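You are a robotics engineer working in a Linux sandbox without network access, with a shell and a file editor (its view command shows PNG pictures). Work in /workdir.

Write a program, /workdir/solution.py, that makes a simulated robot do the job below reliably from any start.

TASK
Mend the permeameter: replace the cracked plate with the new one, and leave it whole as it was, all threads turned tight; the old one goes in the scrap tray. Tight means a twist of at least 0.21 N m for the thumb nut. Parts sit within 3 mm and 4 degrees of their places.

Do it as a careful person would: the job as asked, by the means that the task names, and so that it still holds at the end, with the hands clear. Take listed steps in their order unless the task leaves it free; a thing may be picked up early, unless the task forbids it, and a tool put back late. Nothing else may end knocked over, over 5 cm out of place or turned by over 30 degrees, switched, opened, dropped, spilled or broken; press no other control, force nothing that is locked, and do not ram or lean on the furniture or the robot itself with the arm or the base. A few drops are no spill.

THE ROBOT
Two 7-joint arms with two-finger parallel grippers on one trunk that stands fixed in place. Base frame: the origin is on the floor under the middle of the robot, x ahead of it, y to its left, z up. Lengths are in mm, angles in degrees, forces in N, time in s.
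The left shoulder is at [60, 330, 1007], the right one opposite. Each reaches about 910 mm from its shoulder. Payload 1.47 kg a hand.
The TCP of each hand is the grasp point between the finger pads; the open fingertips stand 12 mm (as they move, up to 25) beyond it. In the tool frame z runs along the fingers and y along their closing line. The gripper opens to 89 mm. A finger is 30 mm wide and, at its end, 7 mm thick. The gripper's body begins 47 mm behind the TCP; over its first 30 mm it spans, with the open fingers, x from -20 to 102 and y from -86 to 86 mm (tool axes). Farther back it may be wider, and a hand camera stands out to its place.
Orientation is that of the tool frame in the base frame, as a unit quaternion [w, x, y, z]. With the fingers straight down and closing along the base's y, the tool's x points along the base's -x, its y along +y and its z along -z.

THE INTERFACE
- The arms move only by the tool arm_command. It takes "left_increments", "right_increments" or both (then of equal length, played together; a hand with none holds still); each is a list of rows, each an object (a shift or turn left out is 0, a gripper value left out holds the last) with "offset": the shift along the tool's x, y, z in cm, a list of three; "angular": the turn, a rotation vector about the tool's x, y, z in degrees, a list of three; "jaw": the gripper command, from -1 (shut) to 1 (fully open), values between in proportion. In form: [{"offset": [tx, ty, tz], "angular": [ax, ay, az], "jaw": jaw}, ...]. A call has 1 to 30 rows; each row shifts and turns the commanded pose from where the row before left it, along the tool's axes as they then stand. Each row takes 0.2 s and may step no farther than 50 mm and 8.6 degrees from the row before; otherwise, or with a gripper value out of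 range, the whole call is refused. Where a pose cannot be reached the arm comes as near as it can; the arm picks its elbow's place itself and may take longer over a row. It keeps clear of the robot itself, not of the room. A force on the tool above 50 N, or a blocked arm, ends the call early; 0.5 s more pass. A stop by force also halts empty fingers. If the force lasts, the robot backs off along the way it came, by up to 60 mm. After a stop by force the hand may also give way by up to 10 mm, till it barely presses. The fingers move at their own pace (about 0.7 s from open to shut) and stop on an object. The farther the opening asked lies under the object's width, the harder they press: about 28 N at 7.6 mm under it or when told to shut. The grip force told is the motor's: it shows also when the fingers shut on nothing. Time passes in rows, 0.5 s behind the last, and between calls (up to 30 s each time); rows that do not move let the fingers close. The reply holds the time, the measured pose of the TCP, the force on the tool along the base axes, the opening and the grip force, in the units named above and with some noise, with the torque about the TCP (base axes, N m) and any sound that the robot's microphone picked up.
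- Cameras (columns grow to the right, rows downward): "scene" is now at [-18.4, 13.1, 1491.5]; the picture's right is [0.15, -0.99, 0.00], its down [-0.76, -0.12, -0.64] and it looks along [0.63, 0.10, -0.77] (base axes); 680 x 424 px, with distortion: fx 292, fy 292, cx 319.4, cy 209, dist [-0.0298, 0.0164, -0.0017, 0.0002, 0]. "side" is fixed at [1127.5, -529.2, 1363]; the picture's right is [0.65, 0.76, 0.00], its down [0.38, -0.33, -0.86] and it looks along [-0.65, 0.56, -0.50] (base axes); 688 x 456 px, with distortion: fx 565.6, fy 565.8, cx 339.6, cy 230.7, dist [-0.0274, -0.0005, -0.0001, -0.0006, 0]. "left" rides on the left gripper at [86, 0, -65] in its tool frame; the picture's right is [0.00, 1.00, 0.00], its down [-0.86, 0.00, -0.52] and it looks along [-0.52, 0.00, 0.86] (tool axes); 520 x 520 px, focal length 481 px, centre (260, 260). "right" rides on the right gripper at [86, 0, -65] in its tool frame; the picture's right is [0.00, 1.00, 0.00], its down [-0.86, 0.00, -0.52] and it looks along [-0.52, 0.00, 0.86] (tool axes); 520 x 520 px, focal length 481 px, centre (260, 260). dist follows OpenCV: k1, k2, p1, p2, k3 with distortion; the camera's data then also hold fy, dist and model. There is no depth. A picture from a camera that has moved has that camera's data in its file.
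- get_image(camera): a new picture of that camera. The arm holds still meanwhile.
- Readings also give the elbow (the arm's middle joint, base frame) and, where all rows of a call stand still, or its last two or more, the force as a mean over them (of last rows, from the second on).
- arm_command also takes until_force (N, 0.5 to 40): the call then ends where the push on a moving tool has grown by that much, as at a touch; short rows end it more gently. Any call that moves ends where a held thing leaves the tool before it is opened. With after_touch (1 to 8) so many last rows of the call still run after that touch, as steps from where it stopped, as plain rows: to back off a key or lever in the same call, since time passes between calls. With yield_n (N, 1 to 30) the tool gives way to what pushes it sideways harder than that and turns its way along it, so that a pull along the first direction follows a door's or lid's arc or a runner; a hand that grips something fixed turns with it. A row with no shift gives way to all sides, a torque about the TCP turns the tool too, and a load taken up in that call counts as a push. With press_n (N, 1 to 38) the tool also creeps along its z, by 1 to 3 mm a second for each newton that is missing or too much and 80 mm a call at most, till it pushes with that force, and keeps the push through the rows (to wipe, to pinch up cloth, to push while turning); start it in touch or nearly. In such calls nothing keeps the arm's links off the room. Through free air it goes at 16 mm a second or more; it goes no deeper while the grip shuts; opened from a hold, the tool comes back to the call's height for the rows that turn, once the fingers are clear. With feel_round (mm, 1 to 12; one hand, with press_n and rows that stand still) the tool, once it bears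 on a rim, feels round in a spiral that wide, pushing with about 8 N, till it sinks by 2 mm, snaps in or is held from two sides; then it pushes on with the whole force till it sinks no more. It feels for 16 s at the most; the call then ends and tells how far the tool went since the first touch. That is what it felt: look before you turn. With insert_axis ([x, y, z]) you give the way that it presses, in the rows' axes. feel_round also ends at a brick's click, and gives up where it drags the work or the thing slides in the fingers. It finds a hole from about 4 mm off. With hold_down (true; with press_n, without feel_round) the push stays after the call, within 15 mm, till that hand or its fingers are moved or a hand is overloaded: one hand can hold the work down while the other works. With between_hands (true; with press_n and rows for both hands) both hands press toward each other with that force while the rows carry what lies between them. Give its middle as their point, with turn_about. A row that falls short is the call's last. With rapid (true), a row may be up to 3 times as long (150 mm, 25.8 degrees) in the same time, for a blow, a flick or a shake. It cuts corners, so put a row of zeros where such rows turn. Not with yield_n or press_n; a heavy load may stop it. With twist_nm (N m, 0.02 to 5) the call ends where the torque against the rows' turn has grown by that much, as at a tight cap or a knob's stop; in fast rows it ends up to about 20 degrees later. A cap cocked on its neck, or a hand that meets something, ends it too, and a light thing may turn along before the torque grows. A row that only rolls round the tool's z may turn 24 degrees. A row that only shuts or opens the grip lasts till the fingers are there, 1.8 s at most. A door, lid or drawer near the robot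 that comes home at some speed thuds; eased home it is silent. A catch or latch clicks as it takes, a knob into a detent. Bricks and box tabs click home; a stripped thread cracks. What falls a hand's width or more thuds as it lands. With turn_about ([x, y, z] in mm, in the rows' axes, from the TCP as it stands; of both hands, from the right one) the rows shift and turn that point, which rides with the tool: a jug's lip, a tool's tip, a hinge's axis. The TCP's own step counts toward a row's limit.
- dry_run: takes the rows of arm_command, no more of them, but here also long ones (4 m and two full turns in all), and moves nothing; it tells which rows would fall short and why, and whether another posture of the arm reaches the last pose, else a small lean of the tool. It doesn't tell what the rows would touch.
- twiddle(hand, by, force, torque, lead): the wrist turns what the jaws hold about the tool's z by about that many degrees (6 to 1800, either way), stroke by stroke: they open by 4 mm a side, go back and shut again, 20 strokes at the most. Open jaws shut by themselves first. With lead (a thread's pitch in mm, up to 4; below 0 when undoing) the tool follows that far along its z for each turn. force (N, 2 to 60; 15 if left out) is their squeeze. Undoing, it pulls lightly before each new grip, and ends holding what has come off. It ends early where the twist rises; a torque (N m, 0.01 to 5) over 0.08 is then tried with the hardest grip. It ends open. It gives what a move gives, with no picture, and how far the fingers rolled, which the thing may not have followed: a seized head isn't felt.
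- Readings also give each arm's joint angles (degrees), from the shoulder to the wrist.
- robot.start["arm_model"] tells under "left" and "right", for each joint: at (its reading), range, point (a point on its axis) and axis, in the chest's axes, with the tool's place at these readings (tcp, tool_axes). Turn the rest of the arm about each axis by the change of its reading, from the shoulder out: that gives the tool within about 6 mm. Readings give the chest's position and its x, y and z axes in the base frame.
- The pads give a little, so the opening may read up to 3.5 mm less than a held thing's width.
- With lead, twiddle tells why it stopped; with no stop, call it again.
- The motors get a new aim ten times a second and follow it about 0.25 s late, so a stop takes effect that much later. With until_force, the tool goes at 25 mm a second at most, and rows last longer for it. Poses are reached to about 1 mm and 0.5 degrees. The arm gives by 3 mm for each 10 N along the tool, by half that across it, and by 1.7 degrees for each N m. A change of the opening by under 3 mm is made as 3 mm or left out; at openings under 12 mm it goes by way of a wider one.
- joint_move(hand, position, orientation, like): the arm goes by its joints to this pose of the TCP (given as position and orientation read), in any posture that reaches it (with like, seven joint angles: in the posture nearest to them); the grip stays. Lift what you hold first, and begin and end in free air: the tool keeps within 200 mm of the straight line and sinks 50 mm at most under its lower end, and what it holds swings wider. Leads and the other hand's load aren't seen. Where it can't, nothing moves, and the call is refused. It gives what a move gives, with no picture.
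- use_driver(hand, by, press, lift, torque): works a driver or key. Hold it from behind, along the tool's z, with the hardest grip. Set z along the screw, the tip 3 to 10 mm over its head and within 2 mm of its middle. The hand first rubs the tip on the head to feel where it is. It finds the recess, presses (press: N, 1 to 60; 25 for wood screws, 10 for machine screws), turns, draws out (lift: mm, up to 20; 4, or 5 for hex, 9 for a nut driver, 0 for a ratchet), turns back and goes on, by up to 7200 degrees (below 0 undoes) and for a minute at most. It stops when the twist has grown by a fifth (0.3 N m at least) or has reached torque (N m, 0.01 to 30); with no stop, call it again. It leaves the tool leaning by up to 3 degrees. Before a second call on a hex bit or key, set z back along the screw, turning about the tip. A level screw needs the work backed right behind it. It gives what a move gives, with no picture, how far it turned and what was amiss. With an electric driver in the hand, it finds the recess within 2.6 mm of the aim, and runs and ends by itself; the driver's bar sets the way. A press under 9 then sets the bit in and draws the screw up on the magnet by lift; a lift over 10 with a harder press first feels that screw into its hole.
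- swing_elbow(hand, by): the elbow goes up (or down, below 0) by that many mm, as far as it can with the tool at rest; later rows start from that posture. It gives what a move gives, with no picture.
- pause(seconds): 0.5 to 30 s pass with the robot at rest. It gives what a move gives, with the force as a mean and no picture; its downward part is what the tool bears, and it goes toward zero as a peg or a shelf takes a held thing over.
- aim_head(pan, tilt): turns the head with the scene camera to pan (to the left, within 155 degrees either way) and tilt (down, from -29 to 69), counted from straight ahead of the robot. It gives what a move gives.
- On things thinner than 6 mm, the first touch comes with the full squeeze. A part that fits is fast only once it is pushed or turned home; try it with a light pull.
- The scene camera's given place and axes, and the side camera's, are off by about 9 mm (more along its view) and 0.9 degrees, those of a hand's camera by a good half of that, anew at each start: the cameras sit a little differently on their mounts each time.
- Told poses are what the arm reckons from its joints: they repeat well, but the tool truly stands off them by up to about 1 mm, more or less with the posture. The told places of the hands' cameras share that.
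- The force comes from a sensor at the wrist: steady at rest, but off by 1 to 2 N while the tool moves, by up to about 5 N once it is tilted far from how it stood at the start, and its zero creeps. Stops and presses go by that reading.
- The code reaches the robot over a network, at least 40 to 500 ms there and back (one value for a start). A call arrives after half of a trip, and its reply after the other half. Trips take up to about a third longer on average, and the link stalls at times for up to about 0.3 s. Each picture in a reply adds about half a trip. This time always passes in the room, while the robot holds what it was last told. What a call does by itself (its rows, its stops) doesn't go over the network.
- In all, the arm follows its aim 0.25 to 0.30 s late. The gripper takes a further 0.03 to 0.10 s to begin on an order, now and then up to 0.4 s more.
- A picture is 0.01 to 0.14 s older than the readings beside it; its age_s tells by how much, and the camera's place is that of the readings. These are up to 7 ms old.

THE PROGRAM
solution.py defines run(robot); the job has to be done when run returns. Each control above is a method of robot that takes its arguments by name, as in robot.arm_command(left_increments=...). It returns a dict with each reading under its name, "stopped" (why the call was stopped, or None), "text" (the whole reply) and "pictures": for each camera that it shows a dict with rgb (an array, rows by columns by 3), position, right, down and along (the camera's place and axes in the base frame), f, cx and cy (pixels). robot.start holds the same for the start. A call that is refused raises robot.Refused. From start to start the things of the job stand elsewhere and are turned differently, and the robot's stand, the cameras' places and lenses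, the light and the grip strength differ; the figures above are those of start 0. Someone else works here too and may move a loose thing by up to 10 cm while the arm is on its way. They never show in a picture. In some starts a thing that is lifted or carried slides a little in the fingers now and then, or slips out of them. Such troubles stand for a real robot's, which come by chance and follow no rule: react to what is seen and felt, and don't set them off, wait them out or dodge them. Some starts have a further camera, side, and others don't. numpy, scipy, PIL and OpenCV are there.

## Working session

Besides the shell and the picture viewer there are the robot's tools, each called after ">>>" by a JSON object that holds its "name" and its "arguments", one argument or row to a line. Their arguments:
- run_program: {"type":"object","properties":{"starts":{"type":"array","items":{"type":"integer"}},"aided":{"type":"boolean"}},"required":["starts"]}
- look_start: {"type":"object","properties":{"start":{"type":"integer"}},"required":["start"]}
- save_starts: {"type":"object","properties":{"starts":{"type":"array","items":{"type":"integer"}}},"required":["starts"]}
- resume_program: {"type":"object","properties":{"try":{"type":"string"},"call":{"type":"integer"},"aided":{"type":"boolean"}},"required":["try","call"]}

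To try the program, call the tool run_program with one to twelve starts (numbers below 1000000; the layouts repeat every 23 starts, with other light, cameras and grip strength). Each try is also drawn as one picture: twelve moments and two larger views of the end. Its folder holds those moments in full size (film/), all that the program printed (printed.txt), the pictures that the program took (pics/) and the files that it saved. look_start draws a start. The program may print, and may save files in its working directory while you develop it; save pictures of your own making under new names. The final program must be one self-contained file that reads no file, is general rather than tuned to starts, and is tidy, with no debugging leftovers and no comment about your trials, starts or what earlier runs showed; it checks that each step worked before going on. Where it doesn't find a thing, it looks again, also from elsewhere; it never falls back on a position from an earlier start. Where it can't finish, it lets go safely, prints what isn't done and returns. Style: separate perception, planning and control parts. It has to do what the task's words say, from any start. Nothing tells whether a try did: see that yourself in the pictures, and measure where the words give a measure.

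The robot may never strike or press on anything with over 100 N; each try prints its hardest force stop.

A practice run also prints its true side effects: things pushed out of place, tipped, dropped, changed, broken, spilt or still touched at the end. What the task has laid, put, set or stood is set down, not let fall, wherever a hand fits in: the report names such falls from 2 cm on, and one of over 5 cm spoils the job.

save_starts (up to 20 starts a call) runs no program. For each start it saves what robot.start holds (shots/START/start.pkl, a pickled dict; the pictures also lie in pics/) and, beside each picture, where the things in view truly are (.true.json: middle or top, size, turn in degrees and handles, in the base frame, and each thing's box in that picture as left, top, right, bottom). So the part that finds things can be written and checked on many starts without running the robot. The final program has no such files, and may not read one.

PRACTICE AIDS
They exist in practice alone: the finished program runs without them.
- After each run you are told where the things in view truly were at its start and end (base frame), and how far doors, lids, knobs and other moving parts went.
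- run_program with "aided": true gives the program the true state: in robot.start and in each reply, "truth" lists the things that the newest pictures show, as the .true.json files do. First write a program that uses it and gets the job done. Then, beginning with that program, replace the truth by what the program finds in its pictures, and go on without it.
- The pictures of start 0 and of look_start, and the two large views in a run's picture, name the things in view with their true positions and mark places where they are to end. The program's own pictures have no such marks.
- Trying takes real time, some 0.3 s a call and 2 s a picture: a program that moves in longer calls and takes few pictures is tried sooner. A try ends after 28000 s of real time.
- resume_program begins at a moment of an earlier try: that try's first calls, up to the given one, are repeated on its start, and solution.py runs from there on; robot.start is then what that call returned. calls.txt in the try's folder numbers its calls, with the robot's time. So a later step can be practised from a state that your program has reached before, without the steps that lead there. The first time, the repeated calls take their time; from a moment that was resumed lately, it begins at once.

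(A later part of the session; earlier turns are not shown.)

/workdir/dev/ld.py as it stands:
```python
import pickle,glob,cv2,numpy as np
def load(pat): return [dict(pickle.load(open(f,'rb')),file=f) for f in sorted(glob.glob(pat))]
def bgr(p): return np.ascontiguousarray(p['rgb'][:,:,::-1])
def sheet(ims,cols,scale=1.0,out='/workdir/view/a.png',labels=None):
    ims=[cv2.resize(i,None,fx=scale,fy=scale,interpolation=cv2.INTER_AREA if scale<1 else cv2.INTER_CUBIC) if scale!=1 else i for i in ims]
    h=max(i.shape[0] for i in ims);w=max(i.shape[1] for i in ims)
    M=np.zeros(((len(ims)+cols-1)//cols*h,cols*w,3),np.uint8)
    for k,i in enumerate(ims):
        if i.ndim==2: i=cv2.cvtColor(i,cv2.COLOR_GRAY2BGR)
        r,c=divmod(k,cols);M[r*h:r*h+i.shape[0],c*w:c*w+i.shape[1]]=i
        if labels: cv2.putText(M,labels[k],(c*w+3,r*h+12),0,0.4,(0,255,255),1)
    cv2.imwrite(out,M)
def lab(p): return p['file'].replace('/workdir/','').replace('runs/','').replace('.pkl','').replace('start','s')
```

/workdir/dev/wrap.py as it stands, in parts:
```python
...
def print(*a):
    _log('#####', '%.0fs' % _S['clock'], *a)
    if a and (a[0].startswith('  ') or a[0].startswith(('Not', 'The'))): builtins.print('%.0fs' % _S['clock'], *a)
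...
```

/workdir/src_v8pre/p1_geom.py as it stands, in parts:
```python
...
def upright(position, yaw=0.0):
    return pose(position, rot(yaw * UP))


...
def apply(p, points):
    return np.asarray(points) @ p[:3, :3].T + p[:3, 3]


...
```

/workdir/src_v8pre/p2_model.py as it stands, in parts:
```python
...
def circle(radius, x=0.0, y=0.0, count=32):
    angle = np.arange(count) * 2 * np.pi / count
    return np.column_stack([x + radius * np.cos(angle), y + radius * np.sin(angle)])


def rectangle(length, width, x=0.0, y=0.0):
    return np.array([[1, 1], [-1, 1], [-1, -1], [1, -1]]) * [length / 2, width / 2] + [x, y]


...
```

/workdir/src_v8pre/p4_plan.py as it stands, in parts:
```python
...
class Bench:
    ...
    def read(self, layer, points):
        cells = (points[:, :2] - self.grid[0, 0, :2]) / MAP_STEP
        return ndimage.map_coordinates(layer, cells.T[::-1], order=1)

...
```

```bash
cd /workdir; cat dev/wrap.py; echo ------; cat dev/e19.py; echo -----; ls dev; ls runs | tail -30; cp -r src src_v8pre
```

```text
# ---------------------------------------------------------------- development wrapper
import pickle, time, sys, traceback, builtins
np.set_printoptions(suppress=True, linewidth=220, precision=1)
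_LOG = open('log.txt', 'w', buffering=1)
_S = dict(n=0, pic=0, truth={}, t0=time.time(), clock=0, job=None)
def _log(*a): builtins.print(*a, file=_LOG)
def print(*a):
    _log('#####', '%.0fs' % _S['clock'], *a)
    if a and (a[0].startswith('  ') or a[0].startswith(('Not', 'The'))): builtins.print('%.0fs' % _S['clock'], *a)
def _where():
    f = sys._getframe(2); out = []
    while f:
        if f.f_code.co_name in ('attempt',): break
        if not f.f_code.co_name.startswith(('_', '<')) and f.f_code.co_name not in ('call', 'play', 'picture', 'wrapped'): out.append(f.f_code.co_name)
        f = f.f_back
    return '<'.join(out[:4])
def _rel():
    h = [t for t in _S['truth'] or [] if t['name'] == 'cell base']
    ns = sorted([t for t in _S['truth'] or [] if t['name'] == 'thumb nut' and 830 < t['centre'][2] < 852], key=lambda t: t['centre'][0] + t['centre'][1] * 0.37)
    return [int(wrap(t['yaw'] - h[0]['yaw'])) for t in ns] if h else []
def _nuts():
    r = _rel()
    return ' N%s' % r if r else ''
class _Robot:
    def __init__(s, r): s.r = r; s.start = r.start; s.Refused = r.Refused
    def __getattr__(s, name):
        def wrapped(**k):
            rep = getattr(s.r, name)(**k); _S['n'] += 1
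            if 'truth' in rep: _S['truth'] = rep['truth']
            if name == 'get_image':
                _log('%d get_image %s  [%s]' % (_S['n'], k['camera'], _where())); return rep
            _S['clock'] = rep.get('clock', 0)
            side = k.get('hand') or ('left' if 'left_increments' in k else 'right')
            rows = k.get(side + '_increments')
            opt = {a: b for a, b in k.items() if not a.endswith('increments') and a != 'hand'}
            what = name if rows is None else 'jaw' if 'jaw' in rows[0] else 'idle' if not rows[0] else '%drows' % len(rows)
            extra = [l for l in rep['text'].split('\n') if not l.startswith(('left', 'right', 'chest', 'head', 'clock')) and l.strip()]
            _log('%d %.0fs %s %s %s p%s F%s Mz %.2f w %.1f g %.0f J %s %s [%s]' % (_S['n'], _S['clock'], side[0], what, opt or '', np.array(rep[side + '_position']), np.array(rep[side + '_wrist_force']), rep[side + '_moment'][2],
                 rep[side + '_grip_width'], rep[side + '_gripper_force'], ','.join('%.0f' % rep[side + '_joint angles'][j] for j in (0, 1, 2, 6)), ' | '.join(extra)[:400] + _nuts() + (' JOINTS %s %s' % (rep[side + '_joint angles'], rep['text'][-300:].replace('\n', ' ')) if 'out of reach' in rep['text'] or name == 'joint_move' else ''), _where()))
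            return rep
        return wrapped
_Pinit = Picture.__init__
def _init(s, data, tcp=None, opening=None, mount=np.eye(4), cast=None):
    _Pinit(s, data, tcp, opening, mount, cast); s.n = _S['n']; s.truth = _S['truth']
    pickle.dump(dict(tcp=tcp, w=opening, mount=mount, cast=cast, truth=_S['truth']), open('p%03d.pkl' % s.n, 'wb'))
Picture.__init__ = _init
_NAMES = {id(NUT): 'thumb nut', id(HEAD): 'cell head', id(RING): 'brass soil ring', id(OLD_PLATE): 'cracked plate', id(NEW_PLATE): 'new plate', id(TRAY): 'scrap'}
def _desc(pic, shape, place):
    name = _NAMES.get(id(shape), 'cell')
    if place is None: return '%s NONE' % name
    s = '%s at %s yaw %.1f tilt %.1f' % (name, place[:3, 3], yaw_of(place), tilt_of(place))
    try:
        f = fit_edges([pic], shape, place, np.zeros(6)); s += ' sup %.2f/%d pur %.2f' % (f.support, f.edges, purity(pic, shape, place))
    except Exception as e: s += ' ?%r' % e
    ts = [t for t in pic.truth or [] if t['name'] == (name if name != 'cell' else 'cell base')]
    if ts:
        g = lambda t: np.array(t.get('centre') or t.get('top'))
        t = min(ts, key=lambda t: span(g(t), place[:3, 3])); c = g(t) - (direction(t['yaw']) * 10.6 if name == 'cell' else 0)
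        s += '  ERR %s z %.1f' % (place[:2, 3] - c[:2], place[2, 3] - t.get('foot_top_z', [740])[0]) + (' yaw %.1f' % wrap(yaw_of(place) - t['yaw'], 180) if shape.period == 180 else '') + (' ttilt %s' % t['tilt'] if t.get('tilt') else '')
    return s
def _spy(name, shape_of, place_of):
    fn = globals()[name]
    def spied(pic, *a, **k):
        _S['depth'] = _S.get('depth', 0) + 1
        out = fn(pic, *a, **k); _S['depth'] -= 1
        if not _S['depth']:
            pickle.dump((name, pic.n, [(p, [(q.outline, q.low, q.high) for q in ps]) for p, ps in pic.screens], None if out is None else place_of(pic, out),
                         [(q.outline, q.low, q.high, q.edges) for q in shape_of(a).prisms], [x for x in a if isinstance(x, np.ndarray)]), _FITS); _FITS.flush()
            _log('      %s #%d: %s' % (name, pic.n, _desc(pic, shape_of(a), None if out is None else place_of(pic, out))),
                 '' if name != 'find_in_hand' or out is None else 'held %s change %s' % (out[:3, 3], out[:3, 3] - a[1][:3, 3]))
        return out
    globals()[name] = spied
_FITS = open('fits.pkl', 'wb')
_spy('find', lambda a: a[0], lambda p, o: o)
_spy('find_cell', lambda a: cell_shape(a[0][0]), lambda p, o: o)
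_spy('find_on_cell', lambda a: a[0].shape, lambda p, o: o)
_spy('find_in_hand', lambda a: a[0], lambda p, o: p.tool @ o)
_ff = find_fallen
def find_fallen(pictures, part, middle):
    t0 = time.time(); out = _ff(pictures, part, middle); name = _NAMES[id(part.shape)]; s = 'NONE'
    pickle.dump(([(p.n, [(pl, [(q.outline, q.low, q.high) for q in ps]) for pl, ps in p.screens]) for p in pictures], part.name, middle, out), open('f%03d.pkl' % pictures[-1].n, 'wb'))
    ts = [t for t in _S['truth'] or [] if t['name'] == name]
    if out is not None:
        c = apply(out, {'thumb nut': 8, 'cell head': 21}.get(name, part.waist) * UP); s = 'at %s tilt %.0f' % (c, np.degrees(np.arccos(out[2, 2])))
        if ts: t = min(ts, key=lambda t: span(t['centre'], c)); s += ' ERR %s ttilt %s' % (c - t['centre'], t['tilt'])
    else: s += ' truth %s middle %s' % ([(t['centre'], t['tilt']) for t in ts], middle)
    _log('      find_fallen #%d (%d pictures, %.0f s): %s %s' % (pictures[-1].n, len(pictures), time.time() - t0, name, s)); return out
_pr = Bench.plan_rescue
def _pr2(s, side, part, place):
    out = _pr(s, side, part, place)
    _log('      plan_rescue', side, None if out is None else 'tool tilt %.0f release lean %.0f swing %s' % (tilt_of(out[1]), tilt_of(out[0]), yaw_and_swing(out[1])[1])); return out
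Bench.plan_rescue = _pr2
_cal = calibrate
def calibrate(pictures, places, shape):
    f = _cal(pictures, places, shape); _log('      calibrate', len(pictures), 'mount', f.mount[:3, 3], rotvec(f.mount[:3, :3]), 'sup %.2f' % f.support, f.place[:3, 3]); return f
_chart = Bench.chart
def _chart2(s, *a):
    _chart(s, *a); pickle.dump((s.grid, s.room, s.headroom, s.cell.place, [p.place for p in s.loose]), open('map.pkl', 'wb'))
Bench.chart = _chart2
_run = run
def run(robot):
    try: _run(_Robot(robot))
    except Exception:
        _log(traceback.format_exc()); builtins.print(traceback.format_exc()[-900:])
    builtins.print('calls', _S['n'], 'sim', _S['clock'], 'real %.0f' % (time.time() - _S['t0']))
------

# drop experiment: each part is let fall once on its way from the cell; the job then has to recover. Ends after the disassembly.
import random
_rng = None; _dropped = set(); _carry = Hand.carry
_FAR = {id(NUT): (4, 8), id(HEAD): (3, 8), id(RING): (3, 8), id(OLD_PLATE): (3, 8), id(NEW_PLATE): (3, 8)}
def _follow_drop(hand, goal):
    global _rng
    if _rng is None: _rng = random.Random(int(abs(hand.link.robot.start['left_joint angles'][0] * 1000 + hand.bench.cell.place[0, 3] * 10)))
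    part = hand.load
    if part in _dropped or (part is hand.bench.nuts[0]): return _carry(hand, goal)
    _dropped.add(part)
    tools = hand.bench.plan_carry(hand.side, hand.roll, part, hand.held, hand.aim, goal)
    rows = rows_through([hand.aim, *tools], CARRY_STEP)
    want = _rng.uniform(30, 62) if part.shape is not NUT else _rng.uniform(35, 110); p = hand.aim; k = 0
    for k, row in enumerate(rows):
        p = p @ pose(10 * np.array(row['offset']), rot(row['angular']))
        if span(p[:3, 3], hand.aim[:3, 3]) > want: break
    rows = rows[:k + 2]
    rows[max(k - 1, 0)]['jaw'] = float(2 * (part.width + 5) / WIDE_OPEN - 1)
    hand.load = None
    hand.play(rows); hand.play([{}] * 3); hand.load = part; hand.let_go(); hand.look()
    back = inverse(hand.bench.cell.place); name = _NAMES[id(part.shape)]
    builtins.print('DROP', name, '%.0f' % want, [(np.round(apply(back, t['centre'])).astype(int).tolist(), t.get('tilt', 0)) for t in _S['truth'] if t['name'] == name][-1:])
    raise Mishap('dropped on purpose')
def _job_run(robot):
    job = _S['job'] = Job(robot); b = job.bench; Hand.carry = _follow_drop
    for what, step, parts in job.steps()[:7]:
        print(what)
        if not job.attempt(step, *parts): print('Not done', what); break
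    job.stand_down()
    builtins.print('tilts', [(t['name'][:5], t['tilt']) for t in _S['truth'] if t.get('tilt')])
_run = _job_run
-----
base.py
bp.py
c1.py
drift.py
e1.py
e10.py
e11.py
e12.py
e13.py
e14.py
e15.py
e16.py
e17.py
e18.py
e19.py
e2.py
e3.py
e4.py
e5.py
e6.py
e7.py
e8.py
e9.py
ed.py
f1.py
f2.py
gap.py
layouts.py
ld.py
lg.sh
lib.py
nuts.py
ny.py
show.py
simplan.py
simsum.py
tr.py
wrap.py
028_start4
028_start5
028_start6
028_start7
028_start8
028_start9
029_start115
029_start116
029_start117
029_start118
029_start119
029_start120
029_start121
029_start122
029_start123
029_start124
029_start125
029_start126
030_start0
030_start1
030_start10
030_start11
030_start2
030_start3
030_start4
030_start5
030_start6
030_start7
030_start8
030_start9
```

```bash
cd /workdir; cat dev/drift.py; cat dev/show.py; cat dev/ed.py; python - <<'E'
import json,glob,collections
seen=collections.defaultdict(list)
for f in sorted(glob.glob('shots/*/pics/*.true.json')):
    d=json.load(open(f))
    d=d if isinstance(d,list) else d.get('things',d)
    for t in d:
        seen[t['name']].append(t)
for k,v in seen.items():
    t=v[0]; print(k,len(v),{a:b for a,b in t.items() if a in('size','centre','top')})
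E
```

```text
import re,sys,glob,numpy as np
for run in sorted(glob.glob('/workdir/runs/%s*'%sys.argv[1])):
    out=[]
    for side in 'lr':
        sw=[]
        for l in open(run+'/log.txt'):
            m=re.match(r'(\d+) (\d+)s %s \S+ .*?p\[([^\]]*)\].* J (-?\d+),(-?\d+),(-?\d+),(-?\d+)'%side,l)
            if m and 'aim_head' not in l:
                p=np.array(m[3].split(),float);j=np.radians([float(m[k]) for k in (4,5,6)])
                # tilt of the elbow's hinge axis from level
                sw.append((np.degrees(np.arcsin(np.sin(j[1])*np.sin(j[2]))),int(m[2]),int(m[4]),int(m[5]),int(m[6])))
        if len(sw)>8:
            s=np.array(sw);k=abs(s[:,0]).argmax();out.append('%s max %4.0f at %5ds J %s end %4.0f'%(side,s[k,0],s[k,1],s[k,2:].astype(int),s[-8,0]))
    print(run[-12:],' | '.join(out))
# show.py RUNDIR n n n ...  : pictures with the fits drawn in
import sys,json,pickle
exec(open('/workdir/dev/lib.py').read())
def data(run,n):
    calls=[int(l.split()[0]) for l in open(f'{run}/calls.txt') if 'get_image' in l]
    f=sorted((g for g in glob.glob(f'{run}/pics/*.png') if '/000_' not in g),key=lambda g:int(os.path.basename(g).split('_')[0]))[calls.index(n)];d=json.load(open(f[:-4]+'.json'));d['rgb']=cv2.imread(f)[:,:,::-1].copy();return d
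def pic(run,n):
    e=pickle.load(open(f'{run}/p{n:03d}.pkl','rb'));p=Picture(data(run,n),e['tcp'],e['w'],e['mount'],e.get('cast'));p.truth=e['truth'];return p
def fits(run):
    f=open(f'{run}/fits.pkl','rb');out=[]
    while True:
        try: out.append(pickle.load(f))
        except EOFError: return out
def overlay(im,p,shape,place,k,col=(0,255,0)):
    pts,_=visible_edges(p,shape,place)
    for q in (p.project(apply(place,pts))+0.5)*k-0.5: cv2.circle(im,tuple(int(v*16) for v in q),14,col,-1,cv2.LINE_AA,4)
def base(run,n,k=1):
    return cv2.resize(np.uint8(255*(data(run,n)['rgb'][:,:,::-1]/255)**0.75),None,fx=k,fy=k,interpolation=cv2.INTER_CUBIC)
if __name__=='__main__':
    ims=[];labs=[]
    for a in sys.argv[1:]:
        if not a.isdigit(): run='/workdir/runs/'+a;F=fits(run);continue
        n=int(a);im=base(run,n);p=pic(run,n)
        for name,m,screens,place,prisms,args in F:
            if m==n and place is not None:
                p.screens=[(pl,[Prism(*q) for q in ps]) for pl,ps in screens]
                overlay(im,p,Shape([Prism(*q) for q in prisms],'',None,20),place,1,{'find_cell':(0,255,255),'find_in_hand':(255,0,255)}.get(name,(0,255,0)))
        ims.append(im);labs.append(f'{run[-12:]} #{n}')
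    sheet(ims,min(len(ims),3),labels=labs)
def sub(f,a,b):
    f='/workdir/src/'+[x for x in __import__('os').listdir('/workdir/src') if x.startswith(f)][0] if len(f)==2 else f
    s=open(f).read(); assert s.count(a)==1,(f,a,s.count(a)); open(f,'w').write(s.replace(a,b))
cell base 160 {'centre': [598.0, -42.0, 795.0], 'size': [155.0, 90.0, 109.0]}
new plate 160 {'centre': [600.0, 135.0, 744.0], 'size': [54.0, 54.0, 9.0]}
brass soil ring 160 {'centre': [591.0, -49.0, 791.0], 'size': [54.0, 54.0, 40.0]}
cell head 160 {'centre': [591.0, -49.0, 832.0], 'size': [132.0, 58.0, 42.0]}
thumb nut 320 {'centre': [554.0, -83.0, 841.0], 'size': [32.0, 32.0, 16.0]}
cracked plate 160 {'centre': [591.0, -49.0, 766.0], 'size': [54.0, 54.0, 9.0]}
scrap 160 {'top': [804.0, 101.0, 744.0], 'size': [144.0, 109.0]}
cell leaflet 8 {'centre': [582.0, 397.0, 873.0], 'size': [420.0, 193.0, 265.0]}
scrap tray 56 {'centre': [661.0, -59.0, 754.0], 'size': [150.0, 115.0, 28.0]}
```

View /workdir/start0/pics/000_side.png

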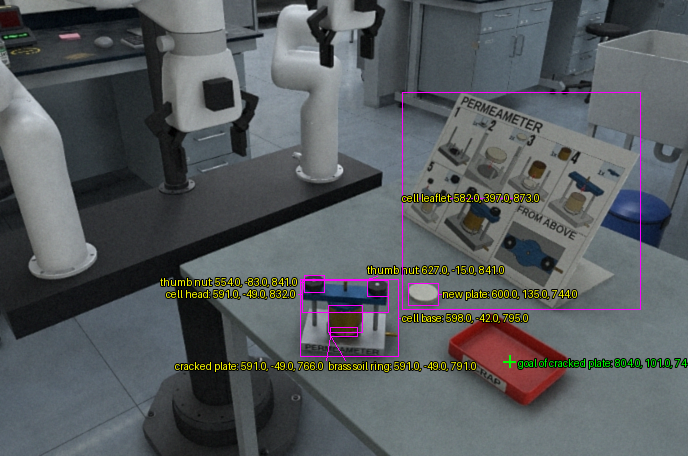

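```bash
cd /workdir; cat dev/lib.py | head -40; ls shots | head -30 | tr '\n' ' '; python - <<'E'
import json,glob
for f in sorted(glob.glob('shots/*/pics/*.true.json')):
    d=json.load(open(f))
    for t in d if isinstance(d,list) else d.get('things',d):
        if 'leaf' in t['name']: print(f,t)
E
ls runs/030_start0 | grep -v pkl; cat runs/030_start0/printed.txt | head -30
```

```text
import sys,os;sys.path[:0]=['/workdir/dev']
from ld import *
for f in sorted(glob.glob('/workdir/src/p[1-9]_*.py')): exec(compile(open(f).read(),f,'exec'))
np.set_printoptions(suppress=True,linewidth=200,precision=2)
def T(p,name): return [t for t in p['truth'] if t['name']==name]
def draw(pic,scale=2):
    im=cv2.resize(np.ascontiguousarray(np.uint8(np.clip(pic.rgb*1.3,0,255))[:,:,::-1]),None,fx=scale,fy=scale,interpolation=cv2.INTER_CUBIC)
    if hasattr(pic,'dbg'):
        for p,n,o,w in zip(*pic.dbg[:4]):
            c=(0,255,0) if w>0 and abs(o)<1.5 else (0,0,255)
            q=(p+0.5)*scale-0.5
            cv2.circle(im,tuple(int(v*16) for v in q),int(16*0.6*scale),c,-1,cv2.LINE_AA,4)
    return im
def groups(pics):
    G={}
    for p in pics:
        px,n,o,w,pts,world=p.dbg
        mm=np.linalg.norm(world-p.camera[:3,3],axis=1)/p.focal[0]
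        for t,oo,ww in zip(p.tags,o*mm,w*(abs(o)<2.5)): G.setdefault(t,[]).append((oo,ww))
    return G
def regress(acc,pic,shape,place,pre=''):
    pts,tan=visible_edges(pic,shape,place)
    if not len(pts): return
    px=pic.project(apply(place,pts));n=(pic.project(apply(place,pts+0.1*tan))-px)[:,::-1]*[1,-1];n/=np.linalg.norm(n,axis=1,keepdims=True)
    o,w=edge_offsets(pic,px,n,2.0)
    out=np.cross(tan,UP)
    for i,t in enumerate(pic.tags):
        if t.endswith('s'):
            d=pts[i,:2]-shape.prisms[int(t[:-1])].outline.mean(0);out[i]=np.r_[d/np.linalg.norm(d),0]
    a=np.sum((pic.project(apply(place,pts+out))-px)*n,1);b=np.sum((pic.project(apply(place,pts+UP))-px)*n,1)
    for i,t in enumerate(pic.tags):
        k=pre+t
        if len(shape.prisms[int(t[:-1])].outline)==4 and not t.endswith('s'): k+='x' if abs(out[i,0])>.5 else 'y'
        acc.setdefault(k,[]).append((a[i],b[i],o[i],w[i]))
def report(acc):
    for k,v in sorted(acc.items()):
        v=np.array(v);x=np.zeros(2)
        for it in range(8):
            w=v[:,3]/(1+((v[:,2]-v[:,:2]@x)/0.8)**2);A=v[:,:2]
            x=np.linalg.solve(A.T@(w[:,None]*A)+1e-1*np.eye(2),A.T@(w*v[:,2]))
0 1 10 11 12 13 14 15 16 17 18 19 2 20 21 22 23 24 25 26 27 28 29 3 30 31 32 33 34 35 shots/0/pics/000_left.true.json {'name': 'cell leaflet', 'centre': [582.0, 397.0, 873.0], 'size': [420.0, 193.0, 265.0], 'yaw': -7.0, 'tilt': 0, 'foot_top_z': [740.0, 1005.0], 'box': [353, 84, 520, 520]}
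shots/0/pics/000_right.true.json {'name': 'cell leaflet', 'centre': [582.0, 397.0, 873.0], 'size': [420.0, 193.0, 265.0], 'yaw': -7.0, 'tilt': 0, 'foot_top_z': [740.0, 1005.0]}
shots/0/pics/000_scene.true.json {'name': 'cell leaflet', 'centre': [582.0, 397.0, 873.0], 'size': [420.0, 193.0, 265.0], 'yaw': -7.0, 'tilt': 0, 'foot_top_z': [740.0, 1005.0], 'box': [145, 93, 283, 256]}
shots/0/pics/000_side.true.json {'name': 'cell leaflet', 'centre': [582.0, 397.0, 873.0], 'size': [420.0, 193.0, 265.0], 'yaw': -7.0, 'tilt': 0, 'foot_top_z': [740.0, 1005.0], 'box': [402, 92, 640, 309]}
shots/23/pics/000_left.true.json {'name': 'cell leaflet', 'centre': [582.0, 397.0, 873.0], 'size': [420.0, 193.0, 265.0], 'yaw': -7.0, 'tilt': 0, 'foot_top_z': [740.0, 1005.0], 'box': [382, 76, 520, 519]}
shots/23/pics/000_right.true.json {'name': 'cell leaflet', 'centre': [582.0, 397.0, 873.0], 'size': [420.0, 193.0, 265.0], 'yaw': -7.0, 'tilt': 0, 'foot_top_z': [740.0, 1005.0]}
shots/23/pics/000_scene.true.json {'name': 'cell leaflet', 'centre': [582.0, 397.0, 873.0], 'size': [420.0, 193.0, 265.0], 'yaw': -7.0, 'tilt': 0, 'foot_top_z': [740.0, 1005.0], 'box': [114, 138, 246, 289]}
shots/23/pics/000_side.true.json {'name': 'cell leaflet', 'centre': [582.0, 397.0, 873.0], 'size': [420.0, 193.0, 265.0], 'yaw': -7.0, 'tilt': 0, 'foot_top_z': [740.0, 1005.0], 'box': [204, -6, 412, 125]}
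calls.txt
film
film.png
log.txt
pics
printed.txt
solution.py
DROP thumb nut 90 [([82, 243, 10], 0)]
526s   dropped on purpose
DROP cell head 50 [([23, 135, 17], 129)]
592s   dropped on purpose
1372s   the head is nowhere to be seen
1671s   the arm was stopped: stopped in row 18 (left hand): the arm was blocked (upper arm on something outside); the commanded pose is now the measured one
2111s   the head is nowhere to be seen
2729s   the head is nowhere to be seen
3211s   the head is nowhere to be seen
3211s Not done take off the head
tilts [('cell ', 129)]
calls 1549 sim 3223.4 real 3399
```

```bash
cd /workdir; cat > dev/m1.py <<'E'
import sys,pickle
exec(open('/workdir/dev/lib.py').read())
ims=[];labs=[]
for r in sys.argv[1:]:
    grid,room,head,cell,loose=pickle.load(open(f'/workdir/runs/{r}/map.pkl','rb'))
    im=np.zeros(room.shape+(3,),np.uint8);im[room>0]=(90,160,90);im[head<0]=(60,60,200)
    px=lambda p:tuple(int(v) for v in (np.array(p[:2])-grid[0,0,:2])/4*2)
    im=cv2.resize(im,None,fx=2,fy=2,interpolation=cv2.INTER_NEAREST)
    for p in [cell]+loose: cv2.circle(im,px(p[:3,3]),5,(255,255,255),-1)
    if int(r.split('start')[1])%23==0:
        q=apply(upright((582,397,0),-7),np.c_[rectangle(420,193),np.zeros(4)]);cv2.polylines(im,[np.array([px(a) for a in q])],True,(0,255,255))
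    ims.append(im);labs.append(r)
sheet(ims,3,labels=labs)
E
python dev/m1.py 030_start0 029_start115 030_start1 030_start2 030_start3 030_start4
```

```text
(no output)
```

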